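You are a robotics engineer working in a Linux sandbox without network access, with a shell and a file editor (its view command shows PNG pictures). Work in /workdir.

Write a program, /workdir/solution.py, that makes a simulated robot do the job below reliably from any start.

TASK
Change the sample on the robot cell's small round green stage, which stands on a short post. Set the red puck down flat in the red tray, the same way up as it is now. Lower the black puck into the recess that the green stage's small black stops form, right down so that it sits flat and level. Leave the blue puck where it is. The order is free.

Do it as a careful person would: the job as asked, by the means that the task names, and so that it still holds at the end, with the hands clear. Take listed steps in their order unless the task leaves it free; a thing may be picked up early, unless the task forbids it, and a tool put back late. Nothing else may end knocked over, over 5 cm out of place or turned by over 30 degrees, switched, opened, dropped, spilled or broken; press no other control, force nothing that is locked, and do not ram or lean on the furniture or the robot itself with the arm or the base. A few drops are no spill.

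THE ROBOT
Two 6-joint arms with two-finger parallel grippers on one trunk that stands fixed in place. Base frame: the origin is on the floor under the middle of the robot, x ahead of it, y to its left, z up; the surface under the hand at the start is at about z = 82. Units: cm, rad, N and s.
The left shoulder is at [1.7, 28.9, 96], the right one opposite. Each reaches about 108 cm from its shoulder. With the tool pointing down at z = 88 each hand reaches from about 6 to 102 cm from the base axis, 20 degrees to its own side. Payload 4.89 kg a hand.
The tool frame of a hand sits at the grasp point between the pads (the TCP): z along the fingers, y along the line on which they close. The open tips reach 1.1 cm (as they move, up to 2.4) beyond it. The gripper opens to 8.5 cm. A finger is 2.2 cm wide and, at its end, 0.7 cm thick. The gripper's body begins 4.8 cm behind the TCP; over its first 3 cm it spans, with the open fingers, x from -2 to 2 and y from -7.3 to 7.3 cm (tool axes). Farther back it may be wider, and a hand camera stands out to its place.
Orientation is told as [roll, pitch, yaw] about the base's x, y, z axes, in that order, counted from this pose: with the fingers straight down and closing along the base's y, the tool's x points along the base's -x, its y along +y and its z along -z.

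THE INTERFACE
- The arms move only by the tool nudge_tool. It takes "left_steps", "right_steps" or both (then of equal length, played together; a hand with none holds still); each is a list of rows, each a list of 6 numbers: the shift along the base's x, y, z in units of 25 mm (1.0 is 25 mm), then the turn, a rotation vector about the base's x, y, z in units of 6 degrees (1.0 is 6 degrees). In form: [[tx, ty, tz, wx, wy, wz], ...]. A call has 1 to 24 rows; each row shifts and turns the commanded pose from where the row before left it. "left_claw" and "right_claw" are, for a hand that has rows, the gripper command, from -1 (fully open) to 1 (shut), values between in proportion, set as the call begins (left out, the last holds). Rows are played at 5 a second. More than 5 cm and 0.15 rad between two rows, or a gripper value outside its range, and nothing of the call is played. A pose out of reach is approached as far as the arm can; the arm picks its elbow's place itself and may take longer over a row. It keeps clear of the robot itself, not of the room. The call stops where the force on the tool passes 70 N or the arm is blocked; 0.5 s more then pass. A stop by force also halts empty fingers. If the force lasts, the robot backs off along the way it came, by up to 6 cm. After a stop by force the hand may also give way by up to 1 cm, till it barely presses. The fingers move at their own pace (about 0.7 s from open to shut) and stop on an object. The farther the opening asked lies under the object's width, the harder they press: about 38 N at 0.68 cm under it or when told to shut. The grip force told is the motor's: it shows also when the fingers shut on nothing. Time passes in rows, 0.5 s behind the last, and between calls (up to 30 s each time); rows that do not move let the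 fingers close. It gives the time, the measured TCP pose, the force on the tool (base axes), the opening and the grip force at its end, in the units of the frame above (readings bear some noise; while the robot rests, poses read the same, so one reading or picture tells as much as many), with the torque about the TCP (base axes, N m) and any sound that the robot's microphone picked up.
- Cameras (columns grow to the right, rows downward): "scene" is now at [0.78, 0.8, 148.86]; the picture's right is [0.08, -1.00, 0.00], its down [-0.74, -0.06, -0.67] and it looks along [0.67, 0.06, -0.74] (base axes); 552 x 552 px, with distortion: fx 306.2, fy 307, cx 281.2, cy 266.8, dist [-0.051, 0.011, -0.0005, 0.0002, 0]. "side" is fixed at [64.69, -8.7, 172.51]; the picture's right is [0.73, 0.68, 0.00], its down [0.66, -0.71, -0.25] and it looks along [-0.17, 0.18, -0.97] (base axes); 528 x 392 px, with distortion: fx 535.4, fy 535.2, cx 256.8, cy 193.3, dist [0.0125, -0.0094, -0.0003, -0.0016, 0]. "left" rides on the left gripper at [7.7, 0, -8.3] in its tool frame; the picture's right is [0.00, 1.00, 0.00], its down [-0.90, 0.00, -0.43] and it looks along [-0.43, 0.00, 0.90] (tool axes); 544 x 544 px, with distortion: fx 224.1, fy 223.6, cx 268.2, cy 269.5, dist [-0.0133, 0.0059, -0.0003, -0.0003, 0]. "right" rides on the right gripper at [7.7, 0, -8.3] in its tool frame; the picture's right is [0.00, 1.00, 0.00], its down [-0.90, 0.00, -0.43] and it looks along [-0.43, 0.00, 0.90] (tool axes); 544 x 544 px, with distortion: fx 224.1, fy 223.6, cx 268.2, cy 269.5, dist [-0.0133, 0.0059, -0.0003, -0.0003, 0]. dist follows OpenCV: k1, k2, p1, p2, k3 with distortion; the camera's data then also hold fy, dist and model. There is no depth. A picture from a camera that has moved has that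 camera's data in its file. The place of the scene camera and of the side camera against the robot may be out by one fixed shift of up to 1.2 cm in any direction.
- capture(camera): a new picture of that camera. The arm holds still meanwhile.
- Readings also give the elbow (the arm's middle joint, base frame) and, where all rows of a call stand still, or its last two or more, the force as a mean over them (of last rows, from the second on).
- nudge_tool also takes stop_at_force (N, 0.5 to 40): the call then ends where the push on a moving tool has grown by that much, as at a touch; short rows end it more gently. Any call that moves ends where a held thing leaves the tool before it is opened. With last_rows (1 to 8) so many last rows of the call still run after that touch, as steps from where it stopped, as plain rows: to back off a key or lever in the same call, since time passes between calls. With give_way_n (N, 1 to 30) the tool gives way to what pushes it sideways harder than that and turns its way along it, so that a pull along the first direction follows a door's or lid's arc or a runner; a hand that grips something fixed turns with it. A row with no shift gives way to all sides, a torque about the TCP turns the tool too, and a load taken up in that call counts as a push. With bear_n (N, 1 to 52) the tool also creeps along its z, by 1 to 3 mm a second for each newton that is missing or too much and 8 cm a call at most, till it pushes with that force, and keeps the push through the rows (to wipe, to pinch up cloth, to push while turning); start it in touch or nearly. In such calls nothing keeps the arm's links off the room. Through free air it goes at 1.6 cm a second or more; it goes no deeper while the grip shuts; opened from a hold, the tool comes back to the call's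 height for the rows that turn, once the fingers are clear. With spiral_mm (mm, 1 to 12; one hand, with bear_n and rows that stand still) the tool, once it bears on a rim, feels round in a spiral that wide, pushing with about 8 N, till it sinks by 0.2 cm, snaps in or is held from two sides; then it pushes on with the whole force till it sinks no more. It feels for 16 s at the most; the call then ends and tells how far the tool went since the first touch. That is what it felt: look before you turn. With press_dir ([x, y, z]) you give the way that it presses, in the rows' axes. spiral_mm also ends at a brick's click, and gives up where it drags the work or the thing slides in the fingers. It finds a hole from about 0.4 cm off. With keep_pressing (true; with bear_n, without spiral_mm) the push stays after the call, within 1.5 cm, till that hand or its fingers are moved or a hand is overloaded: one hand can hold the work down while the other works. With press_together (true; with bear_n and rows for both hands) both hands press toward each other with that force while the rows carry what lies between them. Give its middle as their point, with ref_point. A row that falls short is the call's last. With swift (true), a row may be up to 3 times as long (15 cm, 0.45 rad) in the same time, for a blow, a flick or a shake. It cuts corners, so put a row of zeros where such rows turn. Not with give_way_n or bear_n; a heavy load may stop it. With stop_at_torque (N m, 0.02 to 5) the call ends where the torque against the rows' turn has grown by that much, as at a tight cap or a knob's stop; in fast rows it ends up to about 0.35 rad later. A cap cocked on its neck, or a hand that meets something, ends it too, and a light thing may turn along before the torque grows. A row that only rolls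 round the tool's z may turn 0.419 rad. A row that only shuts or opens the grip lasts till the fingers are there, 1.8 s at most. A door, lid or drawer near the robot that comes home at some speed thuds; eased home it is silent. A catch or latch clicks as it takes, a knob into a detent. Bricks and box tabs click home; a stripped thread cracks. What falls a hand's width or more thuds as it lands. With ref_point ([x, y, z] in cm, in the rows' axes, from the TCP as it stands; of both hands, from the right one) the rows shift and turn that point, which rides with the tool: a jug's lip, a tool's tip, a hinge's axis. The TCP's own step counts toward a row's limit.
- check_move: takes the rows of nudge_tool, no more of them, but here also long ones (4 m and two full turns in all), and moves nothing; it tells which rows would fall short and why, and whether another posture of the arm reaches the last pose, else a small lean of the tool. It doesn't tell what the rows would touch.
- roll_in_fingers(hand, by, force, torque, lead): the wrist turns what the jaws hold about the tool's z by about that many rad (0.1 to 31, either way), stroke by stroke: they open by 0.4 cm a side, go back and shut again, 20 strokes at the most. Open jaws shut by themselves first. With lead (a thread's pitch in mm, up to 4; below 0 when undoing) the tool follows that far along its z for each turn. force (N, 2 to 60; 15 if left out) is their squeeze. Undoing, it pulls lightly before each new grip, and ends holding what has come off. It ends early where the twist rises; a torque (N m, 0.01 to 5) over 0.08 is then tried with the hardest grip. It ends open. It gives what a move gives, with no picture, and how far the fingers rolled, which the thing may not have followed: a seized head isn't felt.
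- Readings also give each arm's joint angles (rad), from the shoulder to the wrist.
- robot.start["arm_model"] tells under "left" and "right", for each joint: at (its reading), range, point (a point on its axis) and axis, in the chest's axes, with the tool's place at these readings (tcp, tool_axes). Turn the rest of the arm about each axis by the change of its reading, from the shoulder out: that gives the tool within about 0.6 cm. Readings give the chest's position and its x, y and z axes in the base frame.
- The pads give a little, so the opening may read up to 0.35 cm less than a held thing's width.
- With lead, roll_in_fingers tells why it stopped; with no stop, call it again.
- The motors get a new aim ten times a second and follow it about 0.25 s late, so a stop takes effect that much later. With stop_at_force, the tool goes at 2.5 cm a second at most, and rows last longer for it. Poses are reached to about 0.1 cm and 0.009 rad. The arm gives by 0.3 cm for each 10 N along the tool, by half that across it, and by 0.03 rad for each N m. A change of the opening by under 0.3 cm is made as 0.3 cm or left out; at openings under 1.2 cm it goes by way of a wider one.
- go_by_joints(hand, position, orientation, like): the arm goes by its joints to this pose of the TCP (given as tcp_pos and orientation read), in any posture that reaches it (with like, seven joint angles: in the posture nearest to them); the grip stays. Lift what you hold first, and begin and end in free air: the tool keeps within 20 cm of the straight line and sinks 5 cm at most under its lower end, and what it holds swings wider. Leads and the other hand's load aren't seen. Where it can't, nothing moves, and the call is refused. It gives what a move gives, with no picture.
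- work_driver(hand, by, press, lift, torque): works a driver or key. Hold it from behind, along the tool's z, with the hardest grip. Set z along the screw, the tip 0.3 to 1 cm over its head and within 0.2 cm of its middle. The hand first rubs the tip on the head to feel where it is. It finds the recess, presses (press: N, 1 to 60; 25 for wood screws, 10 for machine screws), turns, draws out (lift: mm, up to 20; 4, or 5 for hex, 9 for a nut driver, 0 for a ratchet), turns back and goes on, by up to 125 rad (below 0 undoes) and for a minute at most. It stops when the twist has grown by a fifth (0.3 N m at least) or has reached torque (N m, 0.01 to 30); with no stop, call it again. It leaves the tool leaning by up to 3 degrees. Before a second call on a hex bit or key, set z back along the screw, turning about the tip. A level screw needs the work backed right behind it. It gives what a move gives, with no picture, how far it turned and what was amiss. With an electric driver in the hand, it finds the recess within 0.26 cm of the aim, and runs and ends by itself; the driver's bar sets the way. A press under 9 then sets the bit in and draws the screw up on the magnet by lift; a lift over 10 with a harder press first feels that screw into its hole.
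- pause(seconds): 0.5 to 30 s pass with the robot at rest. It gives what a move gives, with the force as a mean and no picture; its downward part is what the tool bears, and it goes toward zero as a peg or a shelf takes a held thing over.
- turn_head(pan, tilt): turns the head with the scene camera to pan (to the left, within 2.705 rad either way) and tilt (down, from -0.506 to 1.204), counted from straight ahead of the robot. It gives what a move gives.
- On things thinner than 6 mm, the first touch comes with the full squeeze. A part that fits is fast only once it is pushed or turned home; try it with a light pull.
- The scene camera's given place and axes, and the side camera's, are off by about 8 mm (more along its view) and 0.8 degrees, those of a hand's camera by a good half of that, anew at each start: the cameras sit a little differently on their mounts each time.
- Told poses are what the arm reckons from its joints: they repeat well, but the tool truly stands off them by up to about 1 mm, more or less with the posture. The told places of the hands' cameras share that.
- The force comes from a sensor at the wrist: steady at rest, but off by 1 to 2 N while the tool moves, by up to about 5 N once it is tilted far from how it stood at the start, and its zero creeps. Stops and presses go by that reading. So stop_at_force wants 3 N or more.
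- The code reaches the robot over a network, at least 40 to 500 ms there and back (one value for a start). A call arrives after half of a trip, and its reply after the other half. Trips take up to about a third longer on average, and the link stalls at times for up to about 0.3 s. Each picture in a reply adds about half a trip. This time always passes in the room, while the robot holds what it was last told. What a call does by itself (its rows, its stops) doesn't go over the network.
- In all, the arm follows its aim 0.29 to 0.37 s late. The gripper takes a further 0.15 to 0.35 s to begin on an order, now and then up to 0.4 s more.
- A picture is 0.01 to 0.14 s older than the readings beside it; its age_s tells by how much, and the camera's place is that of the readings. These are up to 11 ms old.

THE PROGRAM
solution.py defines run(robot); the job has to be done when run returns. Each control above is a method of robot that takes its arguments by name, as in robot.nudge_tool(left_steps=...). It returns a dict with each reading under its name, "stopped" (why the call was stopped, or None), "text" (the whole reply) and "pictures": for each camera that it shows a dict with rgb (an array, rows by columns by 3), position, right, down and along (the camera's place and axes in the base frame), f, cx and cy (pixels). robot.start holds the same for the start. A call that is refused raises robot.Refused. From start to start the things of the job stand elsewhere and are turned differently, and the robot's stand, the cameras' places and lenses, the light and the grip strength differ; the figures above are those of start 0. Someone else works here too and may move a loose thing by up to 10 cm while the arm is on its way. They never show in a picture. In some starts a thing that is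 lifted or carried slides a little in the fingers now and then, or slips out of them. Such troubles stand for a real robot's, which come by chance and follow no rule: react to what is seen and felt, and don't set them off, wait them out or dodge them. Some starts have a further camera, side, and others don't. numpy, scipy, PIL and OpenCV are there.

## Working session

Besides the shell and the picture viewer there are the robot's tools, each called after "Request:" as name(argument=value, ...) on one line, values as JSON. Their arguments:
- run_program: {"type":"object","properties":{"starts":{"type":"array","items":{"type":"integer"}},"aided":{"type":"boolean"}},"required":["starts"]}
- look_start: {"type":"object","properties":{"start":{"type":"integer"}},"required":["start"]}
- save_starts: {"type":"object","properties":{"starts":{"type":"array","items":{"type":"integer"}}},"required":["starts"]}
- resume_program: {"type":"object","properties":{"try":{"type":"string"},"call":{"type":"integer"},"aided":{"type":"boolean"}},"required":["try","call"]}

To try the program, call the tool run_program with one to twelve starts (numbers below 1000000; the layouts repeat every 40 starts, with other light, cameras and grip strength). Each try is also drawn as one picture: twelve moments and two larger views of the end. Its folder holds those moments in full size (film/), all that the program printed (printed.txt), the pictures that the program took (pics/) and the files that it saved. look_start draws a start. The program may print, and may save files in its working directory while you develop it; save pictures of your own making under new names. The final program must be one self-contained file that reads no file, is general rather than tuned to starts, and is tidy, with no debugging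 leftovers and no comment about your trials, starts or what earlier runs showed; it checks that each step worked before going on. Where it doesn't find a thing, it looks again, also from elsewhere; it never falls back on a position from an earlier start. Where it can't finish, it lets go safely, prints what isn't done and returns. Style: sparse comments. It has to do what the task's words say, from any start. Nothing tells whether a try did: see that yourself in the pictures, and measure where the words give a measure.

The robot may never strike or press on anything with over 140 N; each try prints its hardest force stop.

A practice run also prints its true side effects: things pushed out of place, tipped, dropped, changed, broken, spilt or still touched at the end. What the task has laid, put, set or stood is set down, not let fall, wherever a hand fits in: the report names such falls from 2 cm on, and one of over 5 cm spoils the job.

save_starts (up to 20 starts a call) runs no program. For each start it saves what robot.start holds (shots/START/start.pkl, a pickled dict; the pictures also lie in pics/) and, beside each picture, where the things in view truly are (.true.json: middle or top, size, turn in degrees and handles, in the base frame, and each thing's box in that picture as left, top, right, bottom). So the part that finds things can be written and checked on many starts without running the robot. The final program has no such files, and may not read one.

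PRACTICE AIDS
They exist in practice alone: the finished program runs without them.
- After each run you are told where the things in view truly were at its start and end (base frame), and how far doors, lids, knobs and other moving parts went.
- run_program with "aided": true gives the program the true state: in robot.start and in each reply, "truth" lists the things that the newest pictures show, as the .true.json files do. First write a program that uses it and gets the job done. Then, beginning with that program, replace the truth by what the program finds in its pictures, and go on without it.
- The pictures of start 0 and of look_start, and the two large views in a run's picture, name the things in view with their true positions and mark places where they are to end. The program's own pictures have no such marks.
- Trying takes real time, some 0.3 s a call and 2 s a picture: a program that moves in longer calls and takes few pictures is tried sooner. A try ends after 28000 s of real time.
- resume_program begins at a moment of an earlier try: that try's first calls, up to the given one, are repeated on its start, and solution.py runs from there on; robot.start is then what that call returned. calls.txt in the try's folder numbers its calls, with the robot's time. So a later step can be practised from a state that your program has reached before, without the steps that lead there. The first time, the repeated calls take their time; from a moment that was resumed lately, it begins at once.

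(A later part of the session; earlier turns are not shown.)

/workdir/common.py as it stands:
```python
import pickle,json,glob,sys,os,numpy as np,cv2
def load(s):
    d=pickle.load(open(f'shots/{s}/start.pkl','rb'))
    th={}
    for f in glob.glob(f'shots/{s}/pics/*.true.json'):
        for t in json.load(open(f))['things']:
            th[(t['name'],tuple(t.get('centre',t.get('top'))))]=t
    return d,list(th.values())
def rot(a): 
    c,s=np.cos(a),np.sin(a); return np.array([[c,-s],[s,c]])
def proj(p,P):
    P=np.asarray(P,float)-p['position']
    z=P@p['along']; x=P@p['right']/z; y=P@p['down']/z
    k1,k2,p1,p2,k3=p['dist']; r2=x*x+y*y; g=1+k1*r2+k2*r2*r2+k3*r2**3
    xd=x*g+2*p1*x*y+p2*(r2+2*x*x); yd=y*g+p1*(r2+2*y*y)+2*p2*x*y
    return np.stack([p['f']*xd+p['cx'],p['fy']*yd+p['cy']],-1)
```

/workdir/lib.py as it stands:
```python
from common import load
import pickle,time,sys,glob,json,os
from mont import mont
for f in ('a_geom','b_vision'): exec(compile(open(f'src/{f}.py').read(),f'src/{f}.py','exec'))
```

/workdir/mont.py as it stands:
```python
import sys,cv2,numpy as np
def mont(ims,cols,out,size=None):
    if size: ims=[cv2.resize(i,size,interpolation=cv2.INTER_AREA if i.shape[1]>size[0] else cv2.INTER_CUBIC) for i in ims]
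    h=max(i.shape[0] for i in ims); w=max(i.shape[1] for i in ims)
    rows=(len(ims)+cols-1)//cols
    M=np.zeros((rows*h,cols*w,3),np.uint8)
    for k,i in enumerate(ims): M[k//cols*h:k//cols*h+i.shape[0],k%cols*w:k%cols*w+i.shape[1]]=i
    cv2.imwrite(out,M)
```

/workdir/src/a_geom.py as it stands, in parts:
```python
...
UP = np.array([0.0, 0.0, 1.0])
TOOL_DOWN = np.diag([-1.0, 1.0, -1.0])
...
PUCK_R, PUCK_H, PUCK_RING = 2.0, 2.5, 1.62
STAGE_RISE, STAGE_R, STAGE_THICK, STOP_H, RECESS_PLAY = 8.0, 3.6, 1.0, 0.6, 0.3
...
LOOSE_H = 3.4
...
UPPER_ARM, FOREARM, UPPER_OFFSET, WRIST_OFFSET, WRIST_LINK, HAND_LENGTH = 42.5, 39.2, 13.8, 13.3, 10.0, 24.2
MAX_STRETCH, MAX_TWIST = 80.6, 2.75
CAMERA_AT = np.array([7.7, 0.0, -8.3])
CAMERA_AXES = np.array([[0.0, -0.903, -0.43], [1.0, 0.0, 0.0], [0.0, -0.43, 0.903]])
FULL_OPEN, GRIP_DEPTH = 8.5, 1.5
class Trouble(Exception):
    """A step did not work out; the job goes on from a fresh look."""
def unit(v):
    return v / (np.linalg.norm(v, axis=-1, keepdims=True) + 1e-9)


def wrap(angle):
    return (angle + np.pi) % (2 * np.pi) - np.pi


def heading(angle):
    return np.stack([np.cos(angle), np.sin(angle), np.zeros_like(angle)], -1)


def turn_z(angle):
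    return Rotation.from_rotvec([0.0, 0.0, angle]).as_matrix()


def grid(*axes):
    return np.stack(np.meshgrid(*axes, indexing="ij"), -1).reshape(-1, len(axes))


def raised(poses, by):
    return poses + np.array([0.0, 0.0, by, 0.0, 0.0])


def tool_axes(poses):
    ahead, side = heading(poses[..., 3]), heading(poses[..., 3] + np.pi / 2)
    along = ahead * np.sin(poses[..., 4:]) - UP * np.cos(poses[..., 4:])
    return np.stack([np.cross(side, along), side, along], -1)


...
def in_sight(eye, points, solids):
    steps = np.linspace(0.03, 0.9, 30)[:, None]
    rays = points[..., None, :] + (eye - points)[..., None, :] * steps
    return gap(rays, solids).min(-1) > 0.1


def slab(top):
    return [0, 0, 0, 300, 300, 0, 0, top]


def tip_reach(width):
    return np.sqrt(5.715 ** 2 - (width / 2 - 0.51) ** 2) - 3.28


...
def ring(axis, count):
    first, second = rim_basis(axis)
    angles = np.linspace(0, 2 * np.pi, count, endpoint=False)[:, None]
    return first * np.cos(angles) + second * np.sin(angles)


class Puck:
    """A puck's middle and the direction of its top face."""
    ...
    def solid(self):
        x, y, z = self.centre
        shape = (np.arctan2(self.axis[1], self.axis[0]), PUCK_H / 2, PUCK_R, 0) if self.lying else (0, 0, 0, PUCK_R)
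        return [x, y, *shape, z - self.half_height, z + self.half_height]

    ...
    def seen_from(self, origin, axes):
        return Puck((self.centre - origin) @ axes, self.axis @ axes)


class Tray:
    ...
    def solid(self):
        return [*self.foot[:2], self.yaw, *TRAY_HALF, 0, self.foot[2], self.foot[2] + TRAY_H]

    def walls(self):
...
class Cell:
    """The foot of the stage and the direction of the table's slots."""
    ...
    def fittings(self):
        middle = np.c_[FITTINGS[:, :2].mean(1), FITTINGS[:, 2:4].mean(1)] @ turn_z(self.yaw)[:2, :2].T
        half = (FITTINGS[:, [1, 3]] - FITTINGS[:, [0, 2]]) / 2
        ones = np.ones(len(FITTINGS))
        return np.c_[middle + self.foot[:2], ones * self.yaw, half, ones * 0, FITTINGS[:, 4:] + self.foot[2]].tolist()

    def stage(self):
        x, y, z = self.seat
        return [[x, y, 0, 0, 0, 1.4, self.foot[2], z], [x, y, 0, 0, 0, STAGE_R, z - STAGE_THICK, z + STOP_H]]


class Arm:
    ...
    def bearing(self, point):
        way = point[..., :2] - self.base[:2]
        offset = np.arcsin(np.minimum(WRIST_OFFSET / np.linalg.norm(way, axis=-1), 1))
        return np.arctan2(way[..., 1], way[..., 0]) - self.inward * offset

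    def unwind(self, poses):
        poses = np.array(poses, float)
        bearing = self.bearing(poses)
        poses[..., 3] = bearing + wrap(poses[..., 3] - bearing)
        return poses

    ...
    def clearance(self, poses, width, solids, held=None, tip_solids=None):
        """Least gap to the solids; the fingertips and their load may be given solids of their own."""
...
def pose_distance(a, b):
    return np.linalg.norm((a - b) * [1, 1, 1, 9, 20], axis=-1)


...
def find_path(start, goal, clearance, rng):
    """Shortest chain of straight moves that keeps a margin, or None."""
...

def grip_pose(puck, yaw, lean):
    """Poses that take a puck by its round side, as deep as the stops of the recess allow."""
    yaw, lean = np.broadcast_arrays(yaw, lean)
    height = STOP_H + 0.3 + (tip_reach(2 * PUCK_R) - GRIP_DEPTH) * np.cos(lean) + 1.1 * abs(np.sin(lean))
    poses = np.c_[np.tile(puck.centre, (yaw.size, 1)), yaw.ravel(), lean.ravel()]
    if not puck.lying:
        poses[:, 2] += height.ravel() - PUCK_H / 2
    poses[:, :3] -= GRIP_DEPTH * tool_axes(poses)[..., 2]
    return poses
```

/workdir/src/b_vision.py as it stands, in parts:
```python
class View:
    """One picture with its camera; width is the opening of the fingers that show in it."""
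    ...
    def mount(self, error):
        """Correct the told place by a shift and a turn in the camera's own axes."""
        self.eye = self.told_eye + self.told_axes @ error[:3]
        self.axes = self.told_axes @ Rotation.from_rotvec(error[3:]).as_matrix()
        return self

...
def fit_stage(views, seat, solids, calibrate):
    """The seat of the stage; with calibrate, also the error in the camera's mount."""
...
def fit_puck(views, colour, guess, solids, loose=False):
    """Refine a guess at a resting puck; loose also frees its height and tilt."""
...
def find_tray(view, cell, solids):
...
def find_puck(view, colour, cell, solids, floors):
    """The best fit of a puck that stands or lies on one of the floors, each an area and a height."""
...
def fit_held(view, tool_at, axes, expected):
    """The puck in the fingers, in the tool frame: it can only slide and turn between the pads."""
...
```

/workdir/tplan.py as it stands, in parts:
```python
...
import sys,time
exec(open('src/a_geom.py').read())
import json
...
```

View /workdir/v/m_005_start22.png

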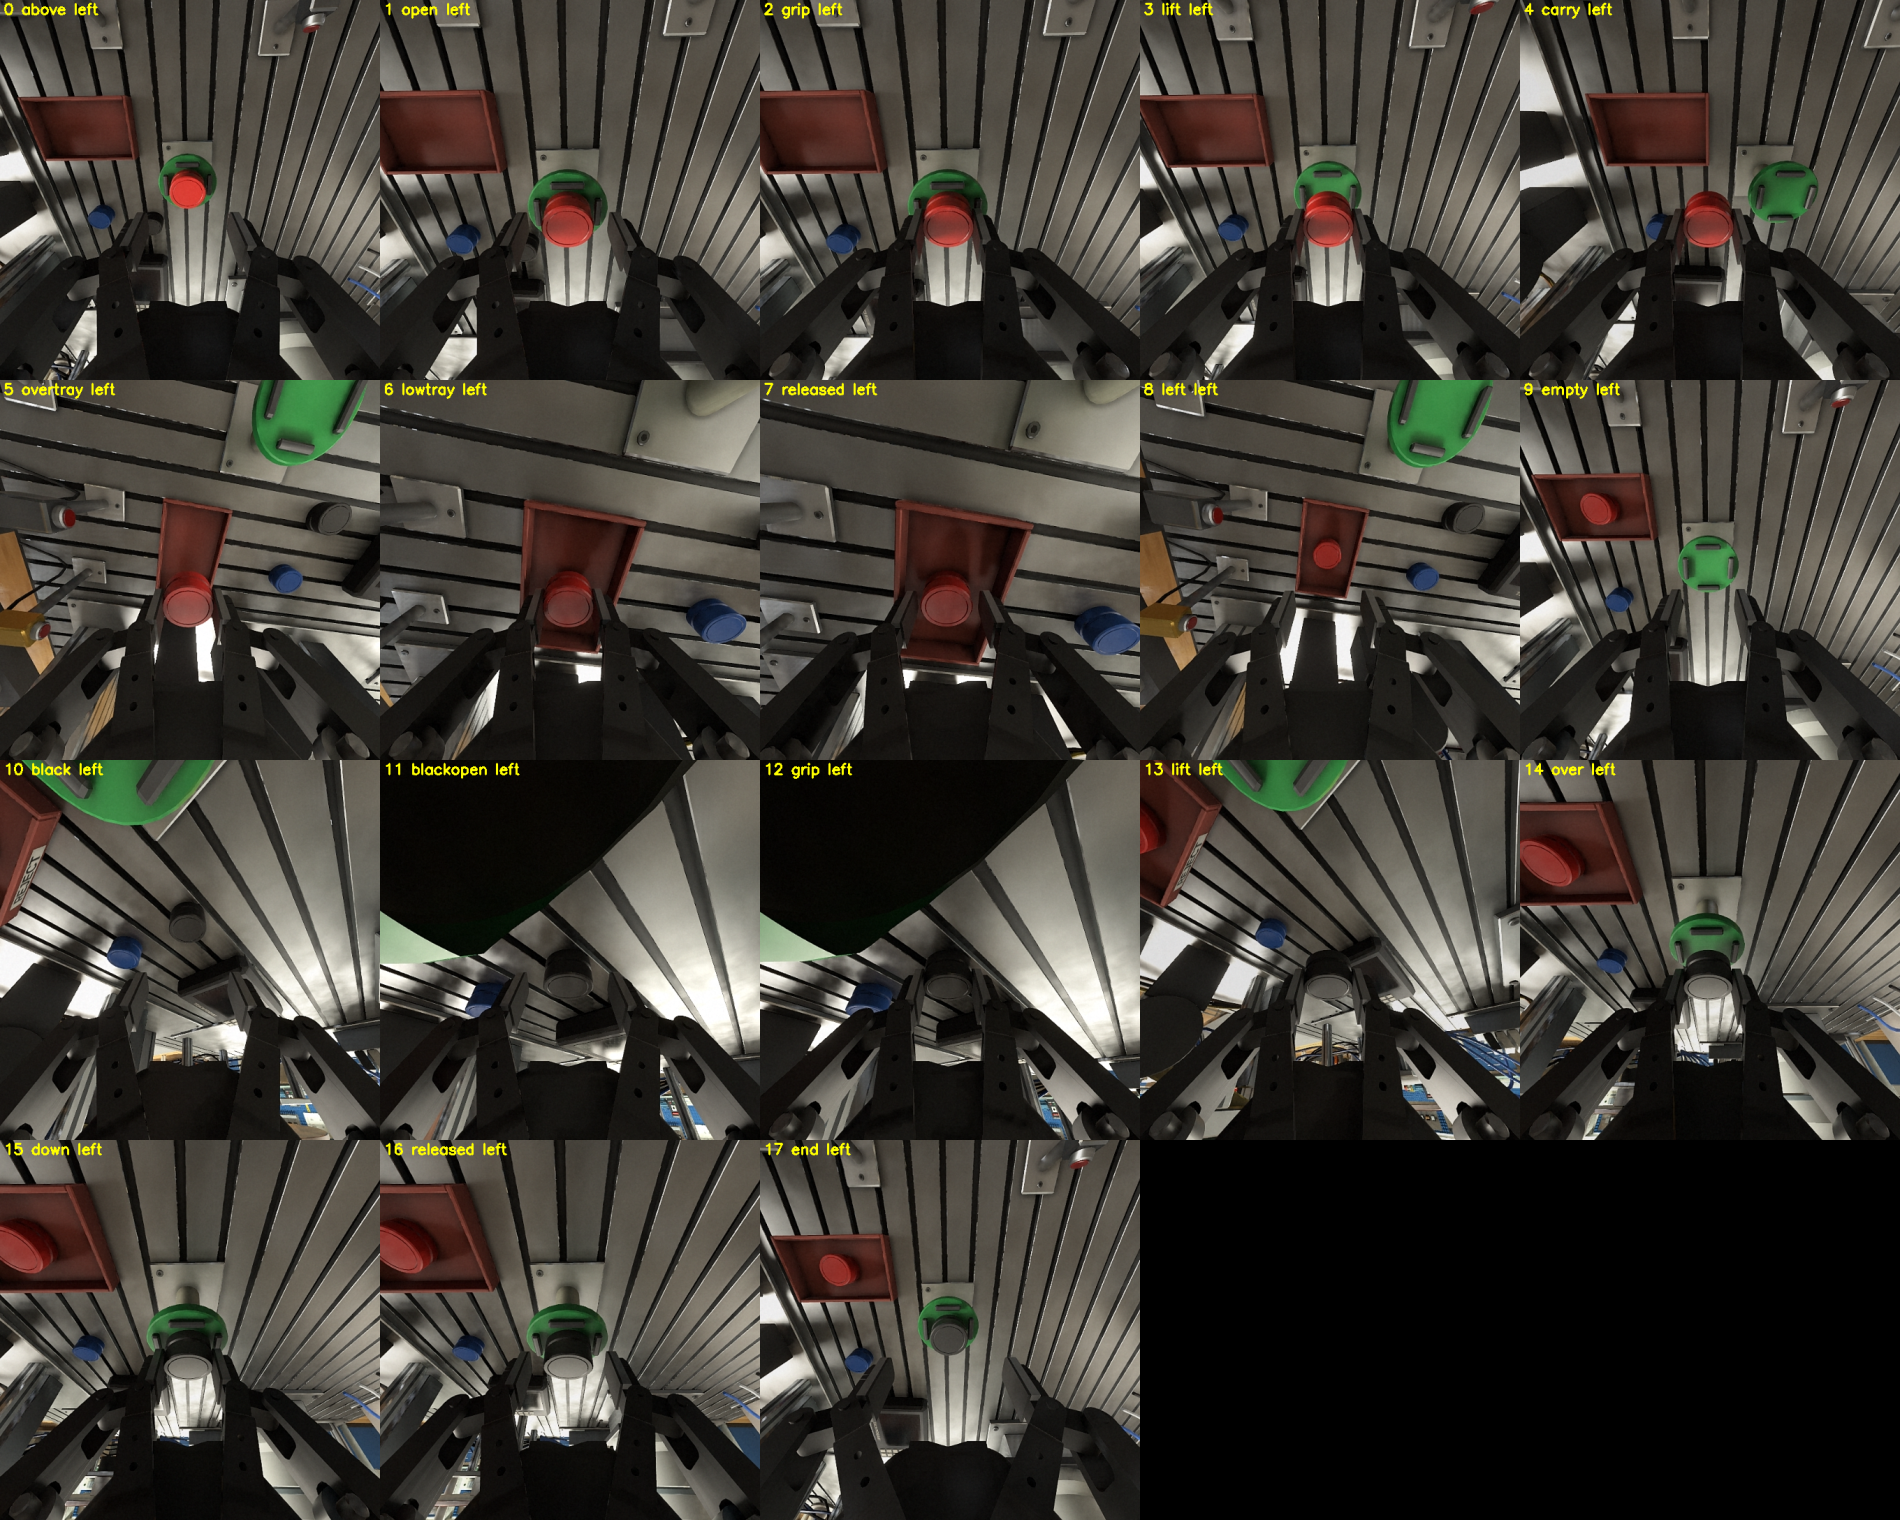

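View /workdir/v/m_004_start22.png

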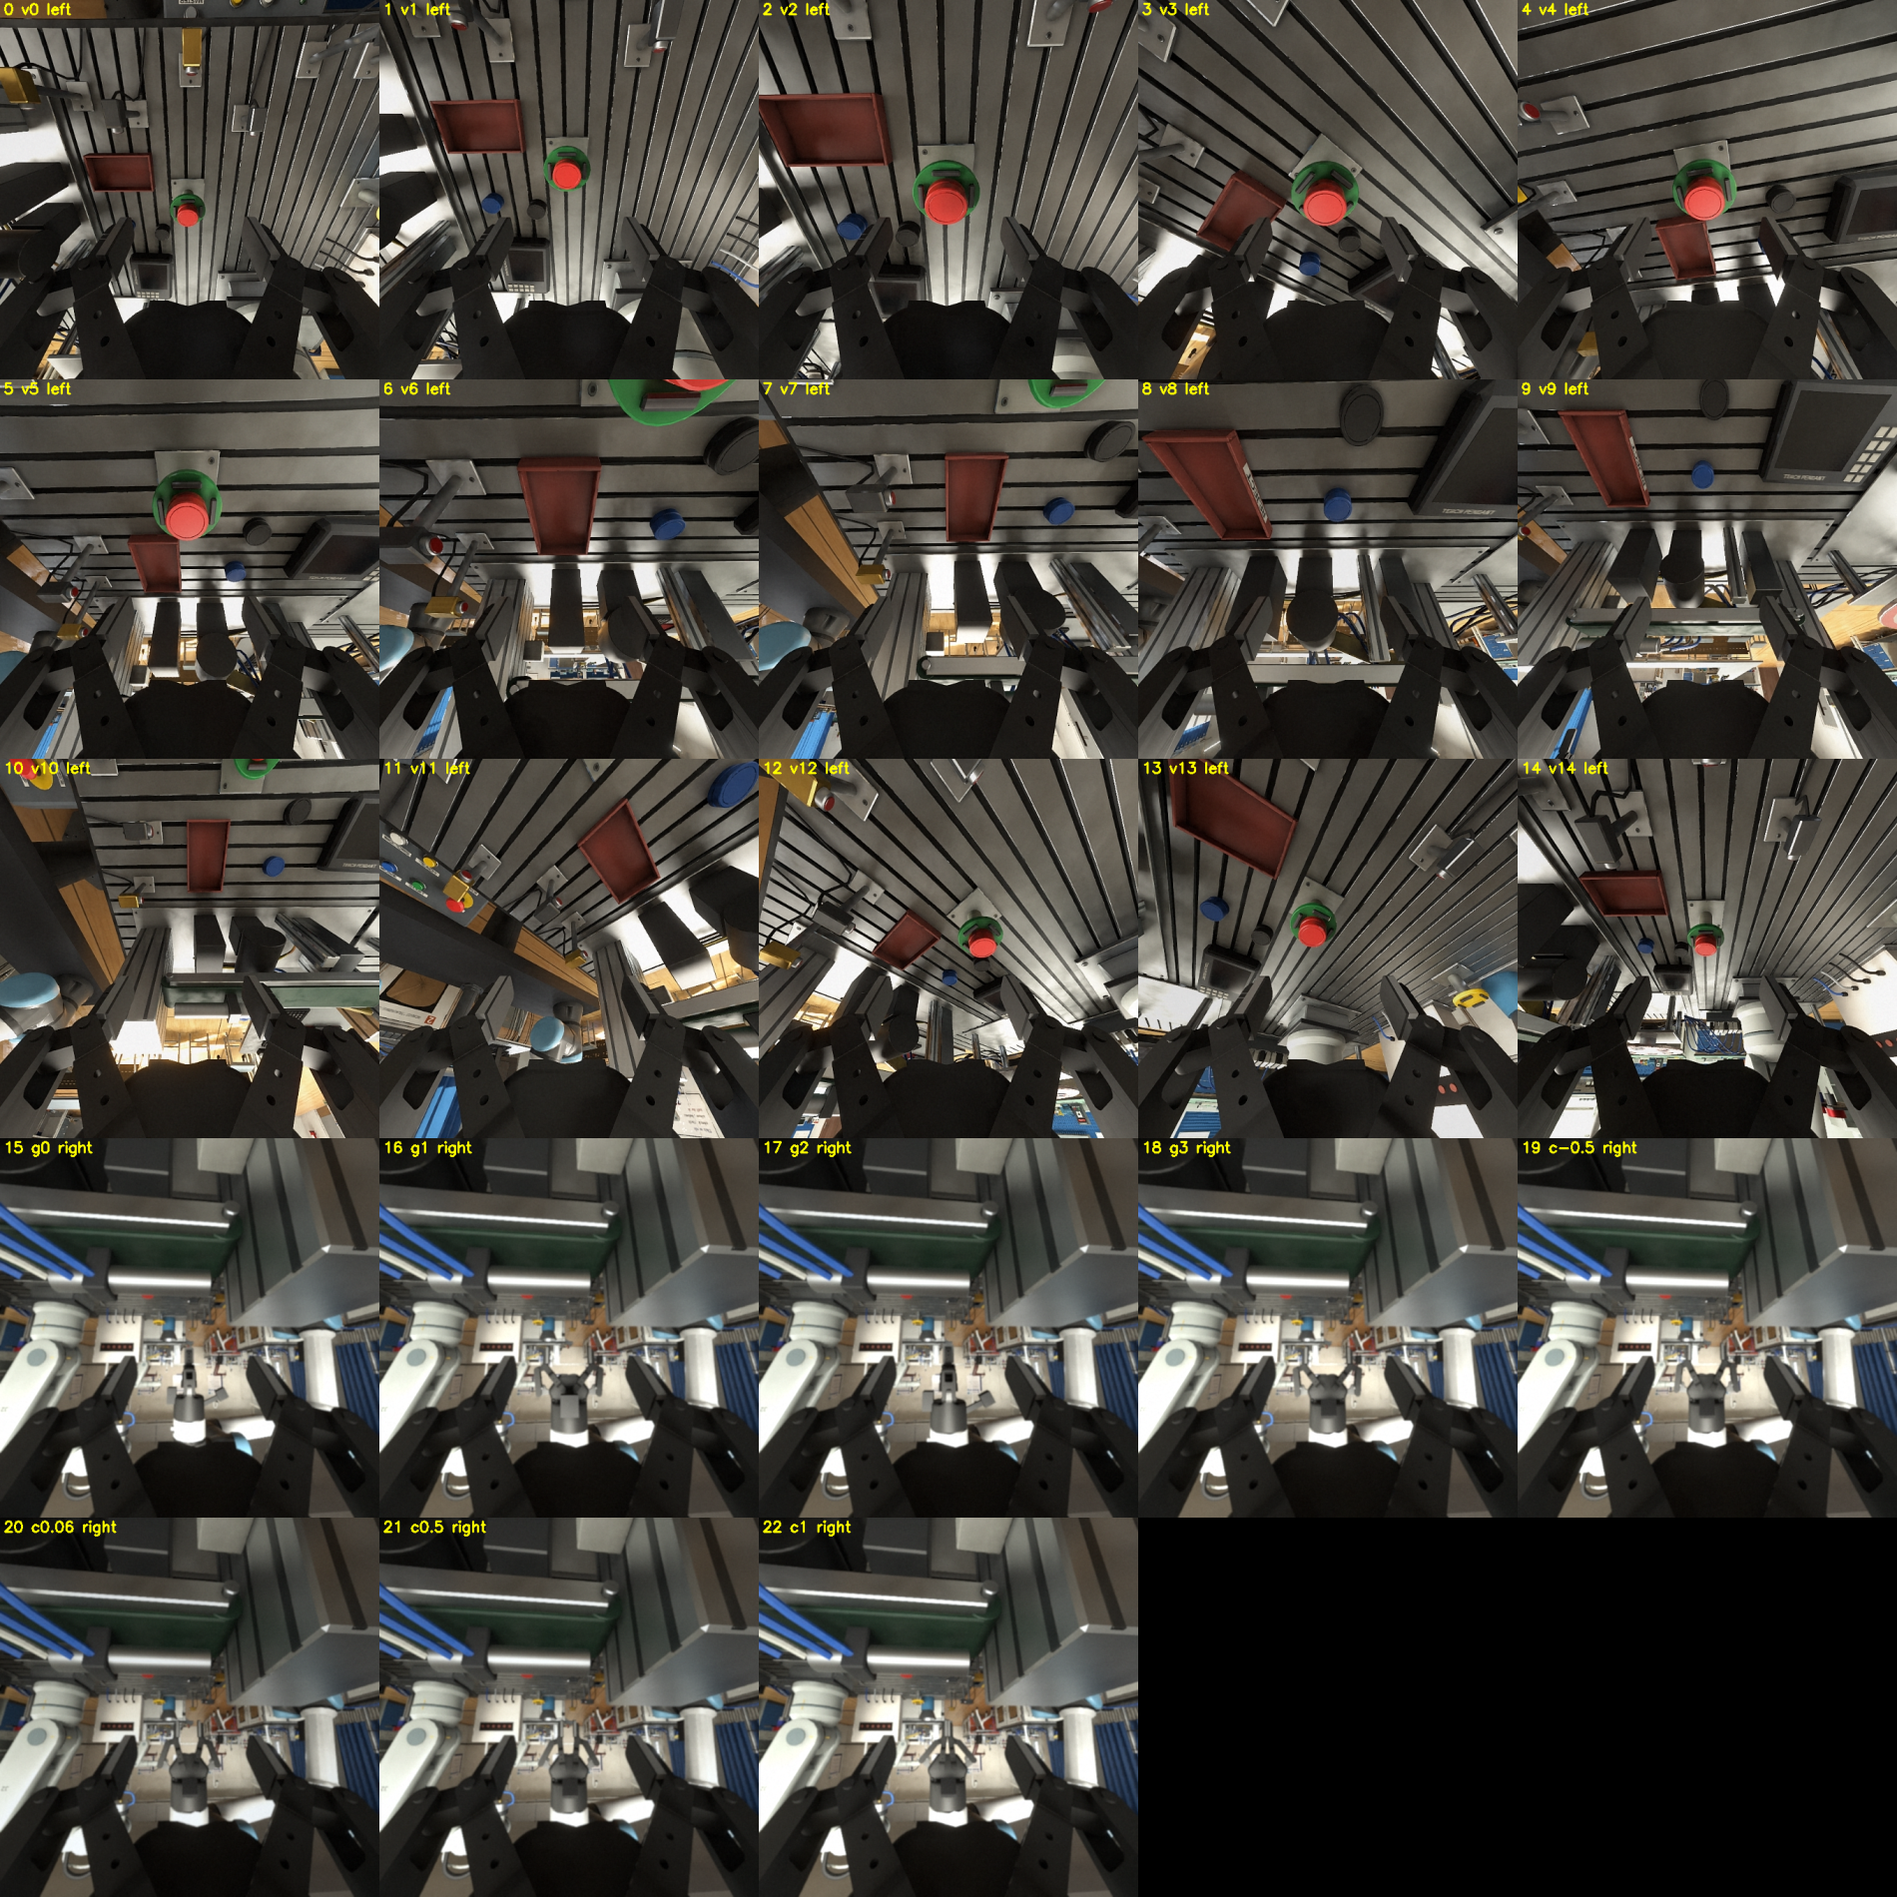

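```bash
cd /workdir && cat > t2.py <<'E'
from lib import *
np.set_printoptions(precision=3,suppress=True,linewidth=200)
d,th=load(22)
n=[t for t in th if 'nest' in t['name']][0]; cell=Cell(n['top'][:2]+[82],np.radians(n['yaw']))
for t in th: print({k:v for k,v in t.items() if k!='box'})
log=pickle.load(open('runs/004_start22/log.pkl','rb'))[:15]
V=[View(e[2],e[3]['left_grip_width']) for e in log]
red=Puck(cell.seat+UP*1.25)
for sel in ([1,2,3,4],[2,3,4],[2,4,13],[0,1,2,3,4,5,12,13,14],[2,4]):
    t=time.time()
    seat,err,sup=fit_stage([V[k] for k in sel],cell.seat+[.5,-.4,0],[red.solid()],0.1)
    print(sel,seat-cell.seat,err,sup,time.time()-t)
seat,err,sup=fit_stage([V[k] for k in [1,2,3,4]],cell.seat+[.5,-.4,0],[red.solid()],0.1)
for v in V: v.mount(err)
sol=cell.fittings()[:-1]+cell.stage()
for k,v in enumerate(V):
    t=time.time(); out=f'{k} '
    tr,s=find_tray(v,cell,sol); out+=f'tray {s:.2f} '+(f'{tr.foot[:2]} {np.degrees(tr.yaw):.1f}' if tr else '')
    for c in ('blue','black'):
        p,s=find_puck(v,c,cell,sol,[(TABLE_AREA,0)]); out+=f' | {c} {s:.2f} '+(f'{p.centre} {p.lying}' if p else '')
    p,s=fit_puck([v],'red',red,[]); out+=f' | red {s:.2f} {p.centre}'
    print(out,round(time.time()-t,1))
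log=pickle.load(open('runs/005_start22/log.pkl','rb'))
for k,e in enumerate(log):
    if e[3]['left_grasp_force']>10:
        v=View(e[2],4).mount(err); r=e[3]; R=Rotation.from_euler('xyz',r['left_orientation']).as_matrix()@TOOL_DOWN; at=np.array(r['left_tcp_pos'])
        tp=min([t for t in e[4] if 'workp' in t['name']],key=lambda t:np.linalg.norm(t['centre']-at))
        ex=Puck(tp['centre']).seen_from(at,R); t=time.time()
        p,s=fit_held(v,at,R,Puck(ex.centre+[.3,0,-.2],ex.axis)); print(k,e[0],ex.centre,ex.axis,p.centre,p.axis,round(s,2),round(time.time()-t,2))
E
python t2.py
```

```text
{'name': 'round workpiece', 'centre': [68.5, 14.5, 91.2], 'size': [4.0, 4.0, 2.5], 'yaw': -5.0, 'tilt': 0, 'foot_top_z': [90.0, 92.5]}
{'name': 'reject tray', 'top': [61.4, 0.1, 82.4], 'size': [13.0, 7.5], 'yaw': 85.0}
{'name': 'round workpiece', 'centre': [79.2, 6.7, 83.2], 'size': [4.0, 4.0, 2.5], 'yaw': 87.0, 'tilt': 0, 'foot_top_z': [82.0, 84.5]}
{'name': 'first cell pick-up nest', 'top': [68.5, 14.5, 90.0], 'size': [4.6, 4.6], 'yaw': -5.0}
{'name': 'first robot wrist', 'centre': [81.5, 35.1, 143.0], 'moves': 'turns', 'axis': [-0.08, -1.0, 0.0], 'pivot': [81.5, 35.1, 146.8], 'now': 0.0, 'shut_open': [-100.0, 30.0]}
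{'name': 'reject tray', 'centre': [61.4, 0.1, 83.2], 'size': [14.0, 8.5, 2.5], 'yaw': 85.0, 'tilt': 0, 'foot_top_z': [82.0, 84.5]}
{'name': 'round workpiece', 'centre': [76.7, -2.7, 83.2], 'size': [4.0, 4.0, 2.5], 'yaw': 20.0, 'tilt': 0, 'foot_top_z': [82.0, 84.5]}
[1, 2, 3, 4] [-0.027 -0.049 -0.009] [-0.116 -0.088 -0.131  0.001 -0.002 -0.001] 0.9525862068965517 0.09556961059570312
[2, 3, 4] [-0.026 -0.054 -0.008] [-0.142 -0.088 -0.122  0.    -0.001  0.   ] 0.9345238095238095 0.03081989288330078
[2, 4, 13] [-0.036 -0.047 -0.005] [-0.093 -0.083 -0.152  0.001 -0.004 -0.002] 0.9575757575757575 0.044287919998168945
[0, 1, 2, 3, 4, 5, 12, 13, 14] [-0.041 -0.046 -0.004] [-0.107 -0.076 -0.193  0.002 -0.003  0.003] 0.952286282306163 0.14170455932617188
[2, 4] [-0.028 -0.057 -0.009] [-0.137 -0.086 -0.131  0.    -0.001 -0.   ] 0.9464285714285714 0.02068305015563965
0 tray 1.00 [61.569  0.141] 85.9 | blue 0.00 [38.897 -7.773 83.25 ] False | black 0.69 [78.511  6.942 84.   ] True | red 0.91 [68.488 14.534 91.25 ] 1.1
1 tray 0.86 [61.471  0.187] 85.9 | blue 0.98 [76.791 -2.505 83.25 ] False | black 0.56 [ 60.183 -13.152  84.   ] True | red 0.83 [68.468 14.499 91.25 ] 1.0
2 tray 0.95 [61.473  0.145] 85.7 | blue 0.00 [73.712 -1.624 83.25 ] False | black 0.53 [78.597  7.234 84.   ] True | red 0.88 [68.406 14.481 91.25 ] 1.1
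3 tray 0.91 [61.474  0.163] 85.9 | blue 0.98 [76.848 -2.452 83.25 ] False | black 0.62 [71.072 -8.517 83.25 ] False | red 0.95 [68.474 14.492 91.25 ] 1.1
4 tray 0.95 [61.367 -0.052] 85.6 | blue 0.16 [75.389 -4.083 83.25 ] False | black 0.56 [71.85  -7.588 83.25 ] False | red 0.95 [68.478 14.462 91.25 ] 1.1
5 tray 0.85 [61.276 -1.335] 85.6 | blue 0.98 [76.82  -2.474 83.25 ] False | black 0.64 [ 60.308 -13.409  84.   ] True | red 0.93 [68.442 14.438 91.25 ] 1.1
6 tray 0.94 [61.351  0.077] 85.6 | blue 0.96 [76.63  -2.531 83.25 ] False | black 0.68 [ 59.942 -13.321  84.   ] True | red 0.00 [68.5  14.5  91.25] 1.1
7 tray 0.94 [61.323  0.112] 85.6 | blue 0.99 [76.602 -2.502 83.25 ] False | black 0.54 [87.513 -1.876 84.   ] True | red 0.00 [68.5  14.5  91.25] 1.0
8 tray 0.98 [61.392 -0.016] 85.7 | blue 0.99 [76.706 -2.623 83.25 ] False | black 0.55 [ 70.711 -14.045  84.   ] True | red 0.00 [68.5  14.5  91.25] 1.1
9 tray 0.79 [61.295 -0.119] 85.6 | blue 1.00 [76.657 -2.719 83.25 ] False | black 0.52 [ 72.983 -14.474  84.   ] True | red 0.00 [68.5  14.5  91.25] 1.0
10 tray 0.97 [61.275  0.096] 85.8 | blue 1.00 [76.629 -2.595 83.25 ] False | black 0.70 [78.923  6.687 83.25 ] False | red 0.00 [68.5  14.5  91.25] 1.2
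11 tray 0.95 [61.342  0.187] 85.7 | blue 1.00 [76.575 -2.397 83.25 ] False | black 0.53 [ 70.08  -13.694  84.   ] True | red 0.00 [68.5  14.5  91.25] 1.0
12 tray 0.99 [61.555  0.137] 86.2 | blue 0.98 [76.797 -2.52  83.25 ] False | black 0.63 [88.853 -2.425 84.   ] True | red 0.95 [68.462 14.477 91.25 ] 1.0
13 tray 0.99 [61.542  0.171] 85.9 | blue 1.00 [76.784 -2.465 83.25 ] False | black 0.69 [78.437  6.81  84.   ] True | red 0.95 [68.482 14.532 91.25 ] 1.0
14 tray 0.97 [61.557  0.078] 86.7 | blue 0.99 [76.831 -2.541 83.25 ] False | black 0.68 [88.697 -2.035 84.   ] True | red 1.00 [68.421 14.512 91.25 ] 1.0
2 grip [ 0.015 -0.008  1.92 ] [ 0.002 -0.002 -1.   ] [-0.015  0.     2.195] [ 0.012  0.    -1.   ] 0.72 0.35
3 lift [-0.037 -0.023  1.98 ] [ 0.002 -0.002 -1.   ] [0.473 0.    1.9  ] [ 0.41   0.    -0.912] 0.72 0.25
4 carry [0.026 0.001 1.92 ] [ 0.002 -0.002 -1.   ] [0.026 0.    2.18 ] [ 0.032  0.    -0.999] 0.75 0.25
5 overtray [0.067 0.007 2.01 ] [-0.004  0.004 -1.   ] [-0.073  0.     2.25 ] [-0.039  0.    -0.999] 0.68 0.25
6 lowtray [0.038 0.073 1.98 ] [-0.002  0.    -1.   ] [-0.007  0.     2.215] [ 0.038  0.    -0.999] 0.74 0.25
12 grip [0.017 0.027 2.32 ] [-0.324 -0.    -0.946] [0.232 0.    2.335] [-0.376  0.    -0.927] 0.61 0.25
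13 lift [0.05  0.045 2.302] [-0.355  0.002 -0.935] [-0.21   0.     2.787] [-0.336  0.    -0.942] 0.69 0.24
14 over [0.071 0.037 2.342] [-0.349  0.    -0.937] [-0.069  0.     2.682] [-0.353  0.    -0.936] 0.81 0.25
15 down [-0.021 -0.038  2.347] [-0.34  -0.004 -0.94 ] [0.014 0.    2.522] [-0.359  0.    -0.933] 0.75 0.25
```

```bash
cd /workdir && df -h . | tail -1 && python - <<'E'
import re
s=open('src/a_geom.py').read()
i=s.index('def grip_pose')
s=s[:i]+'''def grip(lean):
    """The puck in the tool frame, held so that it stands top up at this lean and the tips clear the stops."""
    axis = np.array([-np.sin(lean), 0.0, -np.cos(lean)])
    height = STOP_H + 0.3 + (tip_reach(2 * PUCK_R) - GRIP_DEPTH) * abs(axis[2]) + 1.1 * abs(axis[0])
    return Puck(UP * GRIP_DEPTH + axis * np.sign(axis[2]) * (height - PUCK_H / 2), axis)


def poses_for(held, puck):
    """The hand poses that bring a held puck to where this one is."""
    upright = np.arctan2(-held.axis[0], -held.axis[2])
    if puck.lying:
        turns = np.array([[0, -np.pi / 2], [np.pi, np.pi / 2]]) + [np.arctan2(puck.axis[1], puck.axis[0]), upright]
    else:
        turns = grid(np.radians(np.arange(0, 360, 10)), [upright + np.pi * (puck.axis[2] < 0)])
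    poses = np.c_[np.tile(puck.centre, (len(turns), 1)), wrap(turns)]
    poses[:, :3] -= tool_axes(poses) @ held.centre
    return poses[abs(poses[:, 4]) < MAX_LEAN]
'''
s=s.replace('MAX_STRETCH, MAX_TWIST = 80.6, 2.75','MAX_STRETCH, MAX_TWIST, MAX_LEAN = 80.6, 2.75, 1.15')
open('src/a_geom.py','w').write(s)
E
cat > src/c_job.py <<'E'


class Hand(Arm):
    """Moves one hand and takes its pictures."""

    def __init__(self, robot, name):
        super().__init__(name, robot.start)
        self.robot, self.name, self.state = robot, name, robot.start
        self.mount = np.zeros(6)
        self.calibrated = False

    def reading(self, key):
        return np.array(self.state[f"{self.name}_{key}"], float)

    @property
    def width(self):
        return float(self.reading("grip_width"))

    @property
    def frame(self):
        return self.reading("tcp_pos"), Rotation.from_euler("xyz", self.reading("orientation")).as_matrix() @ TOOL_DOWN

    @property
    def pose(self):
        place, axes = self.frame
        yaw = np.arctan2(-axes[0, 1], axes[1, 1])
        return self.unwind(np.r_[place, yaw, np.arctan2(axes[:, 2] @ heading(yaw), -axes[2, 2])])

    def nudge(self, rows, **options):
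        try:
            self.state = self.robot.nudge_tool(**{f"{self.name}_steps": np.asarray(rows).tolist()}, **options)
        except self.robot.Refused as refusal:
            raise Trouble(f"a move was refused: {refusal}")
        return self.state["stopped"]

    def open_to(self, width):
        self.nudge(np.zeros((1, 6)), **{f"{self.name}_claw": 1 - 2 * width / FULL_OPEN})

    def advance(self, goal, step, **options):
        """Go straight toward a pose; tells why the move was stopped, if it was."""
        start = self.pose
        count = int(max(np.linalg.norm((goal - start)[:3]) / step, np.linalg.norm((goal - start)[3:]) / 0.11)) + 1
        poses = np.linspace(start, goal, count + 1)
        axes = tool_axes(poses)
        axes[0] = self.frame[1]
        turns = Rotation.from_matrix(axes[1:] @ axes[:-1].transpose(0, 2, 1)).as_rotvec()
        rows = np.c_[np.diff(poses[:, :3], axis=0) / 2.5, turns / np.radians(6)]
        for part in np.array_split(rows, (count + 23) // 24):
            if self.nudge(part, **options):
                return self.state["stopped"]
        return None

    def move(self, goal, step=2.2, **options):
        stopped = self.advance(goal, step, **options)
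        if stopped or pose_distance(self.pose, goal) > 1.0:
            raise Trouble(f"the {self.name} hand did not arrive: {stopped or 'it fell short'}")

    def ease(self, goal):
        self.move(goal, 0.4, stop_at_force=6)

    def view(self):
        return View(self.robot.capture(camera=self.name)["pictures"][self.name], self.width).mount(self.mount)

    def withdraw(self):
        """Rise over the fittings and fold away to the arm's own side."""
        self.move(raised(self.pose, max(SAFE_Z - self.pose[2], 0.0)))
        self.move(PARK * [1, -self.inward, 1, 1, 1])
E
cat > src/d_collect.py <<'E'

import pickle
SAFE_Z, PARK = 122.0, np.array([32.0, 38.0, 126.0, 0.0, 0.0])

class Spy:
    def __init__(self, robot):
        self.r, self.start, self.Refused, self.log, self.last, self.tag = robot, robot.start, robot.Refused, [], robot.start, ''
        self.truth = {}
    def nudge_tool(self, **kw):
        self.last = self.r.nudge_tool(**kw)
        if self.last['stopped']: print('   STOP', self.last['stopped'][:100])
        return self.last
    def capture(self, camera):
        r = self.r.capture(camera=camera)
        p = dict(r['pictures'][camera]); p['rgb'] = cv2.imencode('.png', p['rgb'])[1]
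        self.log.append((self.tag, camera, p, {k: v for k, v in self.last.items() if k != 'pictures'}, r.get('truth')))
        self.seen = r.get('truth')
        return r

def run(robot):
    spy = Spy(robot)
    try:
        collect(spy)
    finally:
        pickle.dump(spy.log, open('log.pkl', 'wb'))

def collect(spy):
    np.set_printoptions(precision=2, suppress=True)
    rng = np.random.default_rng(int(abs(spy.start['left_tcp_pos'][0]) * 100 + spy.start['pictures']['scene']['f'] * 10))
    L, R = Hand(spy, 'left'), Hand(spy, 'right')
    R.withdraw()
    L.move(raised(L.pose, max(SAFE_Z - L.pose[2], 0.0)))
    L.move(np.array([50, 5, 122, 0, 0.1]))
    spy.tag = 'lookout'; L.view()
    th = spy.seen + spy.start['truth']
    n = [t for t in th if 'nest' in t['name']][0]
    cell = Cell(n['top'][:2] + [82], np.radians(n['yaw']))
    W = {}
    def update(th):
        for t in th[::-1]:
            if 'tray' in t['name'] and 'centre' in t: W['tray'] = Tray(t['centre'][:2] + [82], np.radians(t['yaw']))
    update(th)
    bl = cell.foot + turn_z(cell.yaw) @ [9.7, -16.4, 1.25]
    P = {'red': Puck(cell.seat + UP * 1.25), 'blue': Puck(bl)}
    S = {'held': None}
    def solids(but=None):
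        return cell.fittings() + cell.stage() + W['tray'].walls() + [p.solid() for c, p in P.items() if c != but and p]
    def travel(goal):
        so = solids() + [slab(82 + LOOSE_H)]
        path = find_path(L.pose, goal, lambda q: L.clearance(q, L.width, so, S['held']), rng)
        if path is None: raise Trouble('no path')
        for q in path: L.move(q)
    def look(target, distance, earlier, tag):
        count = 500
        poses = np.c_[np.zeros((count, 3)), L.bearing(target) + rng.uniform(-2, 2, count), rng.uniform(-0.4, 0.5, count)]
        axes = tool_axes(poses)
        rays = (axes @ (unit(rng.uniform([-0.2, -0.5, 1], [0.2, 0.0, 1], (count, 3))) @ CAMERA_AXES.T)[..., None])[..., 0]
        eyes = target - rays * distance * rng.uniform(0.9, 1.25, (count, 1))
        poses[:, :3] = eyes - axes @ CAMERA_AT
        fine = L.clearance(poses, L.width, solids() + [slab(82 + LOOSE_H)]) > 2
        fine &= in_sight(eyes[:, None], target + ring(UP, 6) * 2 + UP * 1.5, cell.fittings() + cell.stage()).all(1)
        cost = 0.01 * pose_distance(poses, L.pose) + 2 * (1 + rays[:, 2])
        for q in earlier: cost += np.exp(-((poses[:, 3] - q[3]) / 0.9) ** 2)
        if not fine.any(): print('no view', tag); return
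        goal = poses[np.where(fine, cost, 99).argmin()]
        travel(goal); earlier.append(goal); spy.tag = tag
        print(tag, goal, spy.last['clock'])
        return L.view()
    def black_now():
        c = [t for t in spy.seen if 'workp' in t['name'] and t['centre'][2] < 88 and np.linalg.norm(t['centre'] - P['blue'].centre) > 1
             and (not P['red'] or np.linalg.norm(t['centre'] - P['red'].centre) > 1)]
        if c:
            new = Puck(c[0]['centre'][:2] + [83.25])
            if P.get('black') and np.linalg.norm(new.centre - P['black'].centre) > 0.3: print('BLACK MOVED', P['black'].centre, new.centre)
            P['black'] = new
    black_now()
    e = []
    for d in (32, 26):
        look(cell.foot + turn_z(cell.yaw) @ [5, -13, 0], d, e, 'survey'); black_now()
    e = []
    for d in (19, 16, 16): look(cell.seat + UP, d, e, 'stage'); black_now()
    def best(held, puck, but, width):
        q = L.unwind(poses_for(held, puck))
        so = solids(but) + [slab(82)]
        tips = [s for s in so[:-1] if s not in cell.stage() or puck.centre[2] < 88]
        g = np.min([L.clearance(raised(q, z), width, so, tip_solids=tips) for z in (0, 2.5, 5)], 0)
        m = np.minimum(g, 1.5) - 0.1 * abs(q[:, 3] - L.bearing(q)) - 0.5 * abs(q[:, 4])
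        return m.max(), q[m.argmax()]
    def where():
        at = L.frame[0]
        t = min([t for t in spy.seen if 'workp' in t['name']], key=lambda t: np.linalg.norm(t['centre'] - at))
        print('   ', spy.tag, Puck(t['centre']).seen_from(*L.frame).centre, t['tilt'], L.width, L.reading('grasp_force'), spy.last['clock'])
    def snap(tag):
        spy.tag = tag; L.view(); where()
    for colour in ('red', 'black'):
        if colour == 'black':
            e = []
            for d in (24, 17): look(P['black'].centre, d, e, 'close'); black_now()
        goal = Puck(W['tray'].foot + UP * 1.65) if colour == 'red' else Puck(cell.seat + UP * 1.25)
        opts = []
        for lean in np.radians(np.arange(-30, 45, 5)):
            a, b = best(grip(lean), P[colour], colour, 5.4), best(grip(lean), goal, colour, 5.4)
            opts.append((min(a[0], b[0]), lean, a[1], b[1]))
        m, lean, a, b = max(opts, key=lambda o: o[0])
        print(colour, m, a, b)
        L.open_to(5.4); travel(raised(a, 5)); snap(colour + '_hover')
        if colour == 'black':
            old = P['black']; black_now()
            if np.linalg.norm(old.centre - P['black'].centre) > 0.3:
                a = best(grip(lean), P[colour], colour, 5.4)[1]; travel(raised(a, 5)); snap(colour + '_hover')
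        L.ease(a); L.open_to(0); snap(colour + '_grip')
        P[colour] = None; S['held'] = grip(lean)
        try:
            L.move(raised(a, 5), 1.0); snap(colour + '_lift')
            travel(raised(b, 5)); snap(colour + '_over')
            old = W['tray']; update(spy.seen)
            if np.linalg.norm(old.foot - W['tray'].foot) > 0.3: print('TRAY MOVED'); return
            L.ease(raised(b, 1.3)); snap(colour + '_near')
        except Trouble as t:
            print(t); print(spy.last['text']); snap('lost'); L.open_to(8.5); L.move(raised(L.pose, 5)); snap('lost'); return
        L.advance(raised(b, -0.5), 0.15, stop_at_force=4); print('contact', L.pose - b); snap(colour + '_down')
        L.open_to(5.4); S['held'] = None; P[colour] = goal
        L.move(raised(L.pose, 5), 1.0); snap(colour + '_left')
    L.open_to(8.5)
    look(cell.seat + UP, 20, [], 'end')
E
cat > build.sh <<'E'
#!/bin/sh
cd /workdir; cat src/a_geom.py src/b_vision.py src/c_job.py ${1:+src/$1.py} > solution.py; python -m py_compile solution.py && wc -l solution.py
E
chmod +x build.sh; ./build.sh d_collect
```

```text
/dev/vda        252G  1.8G   80G   3% /
886 solution.py
```

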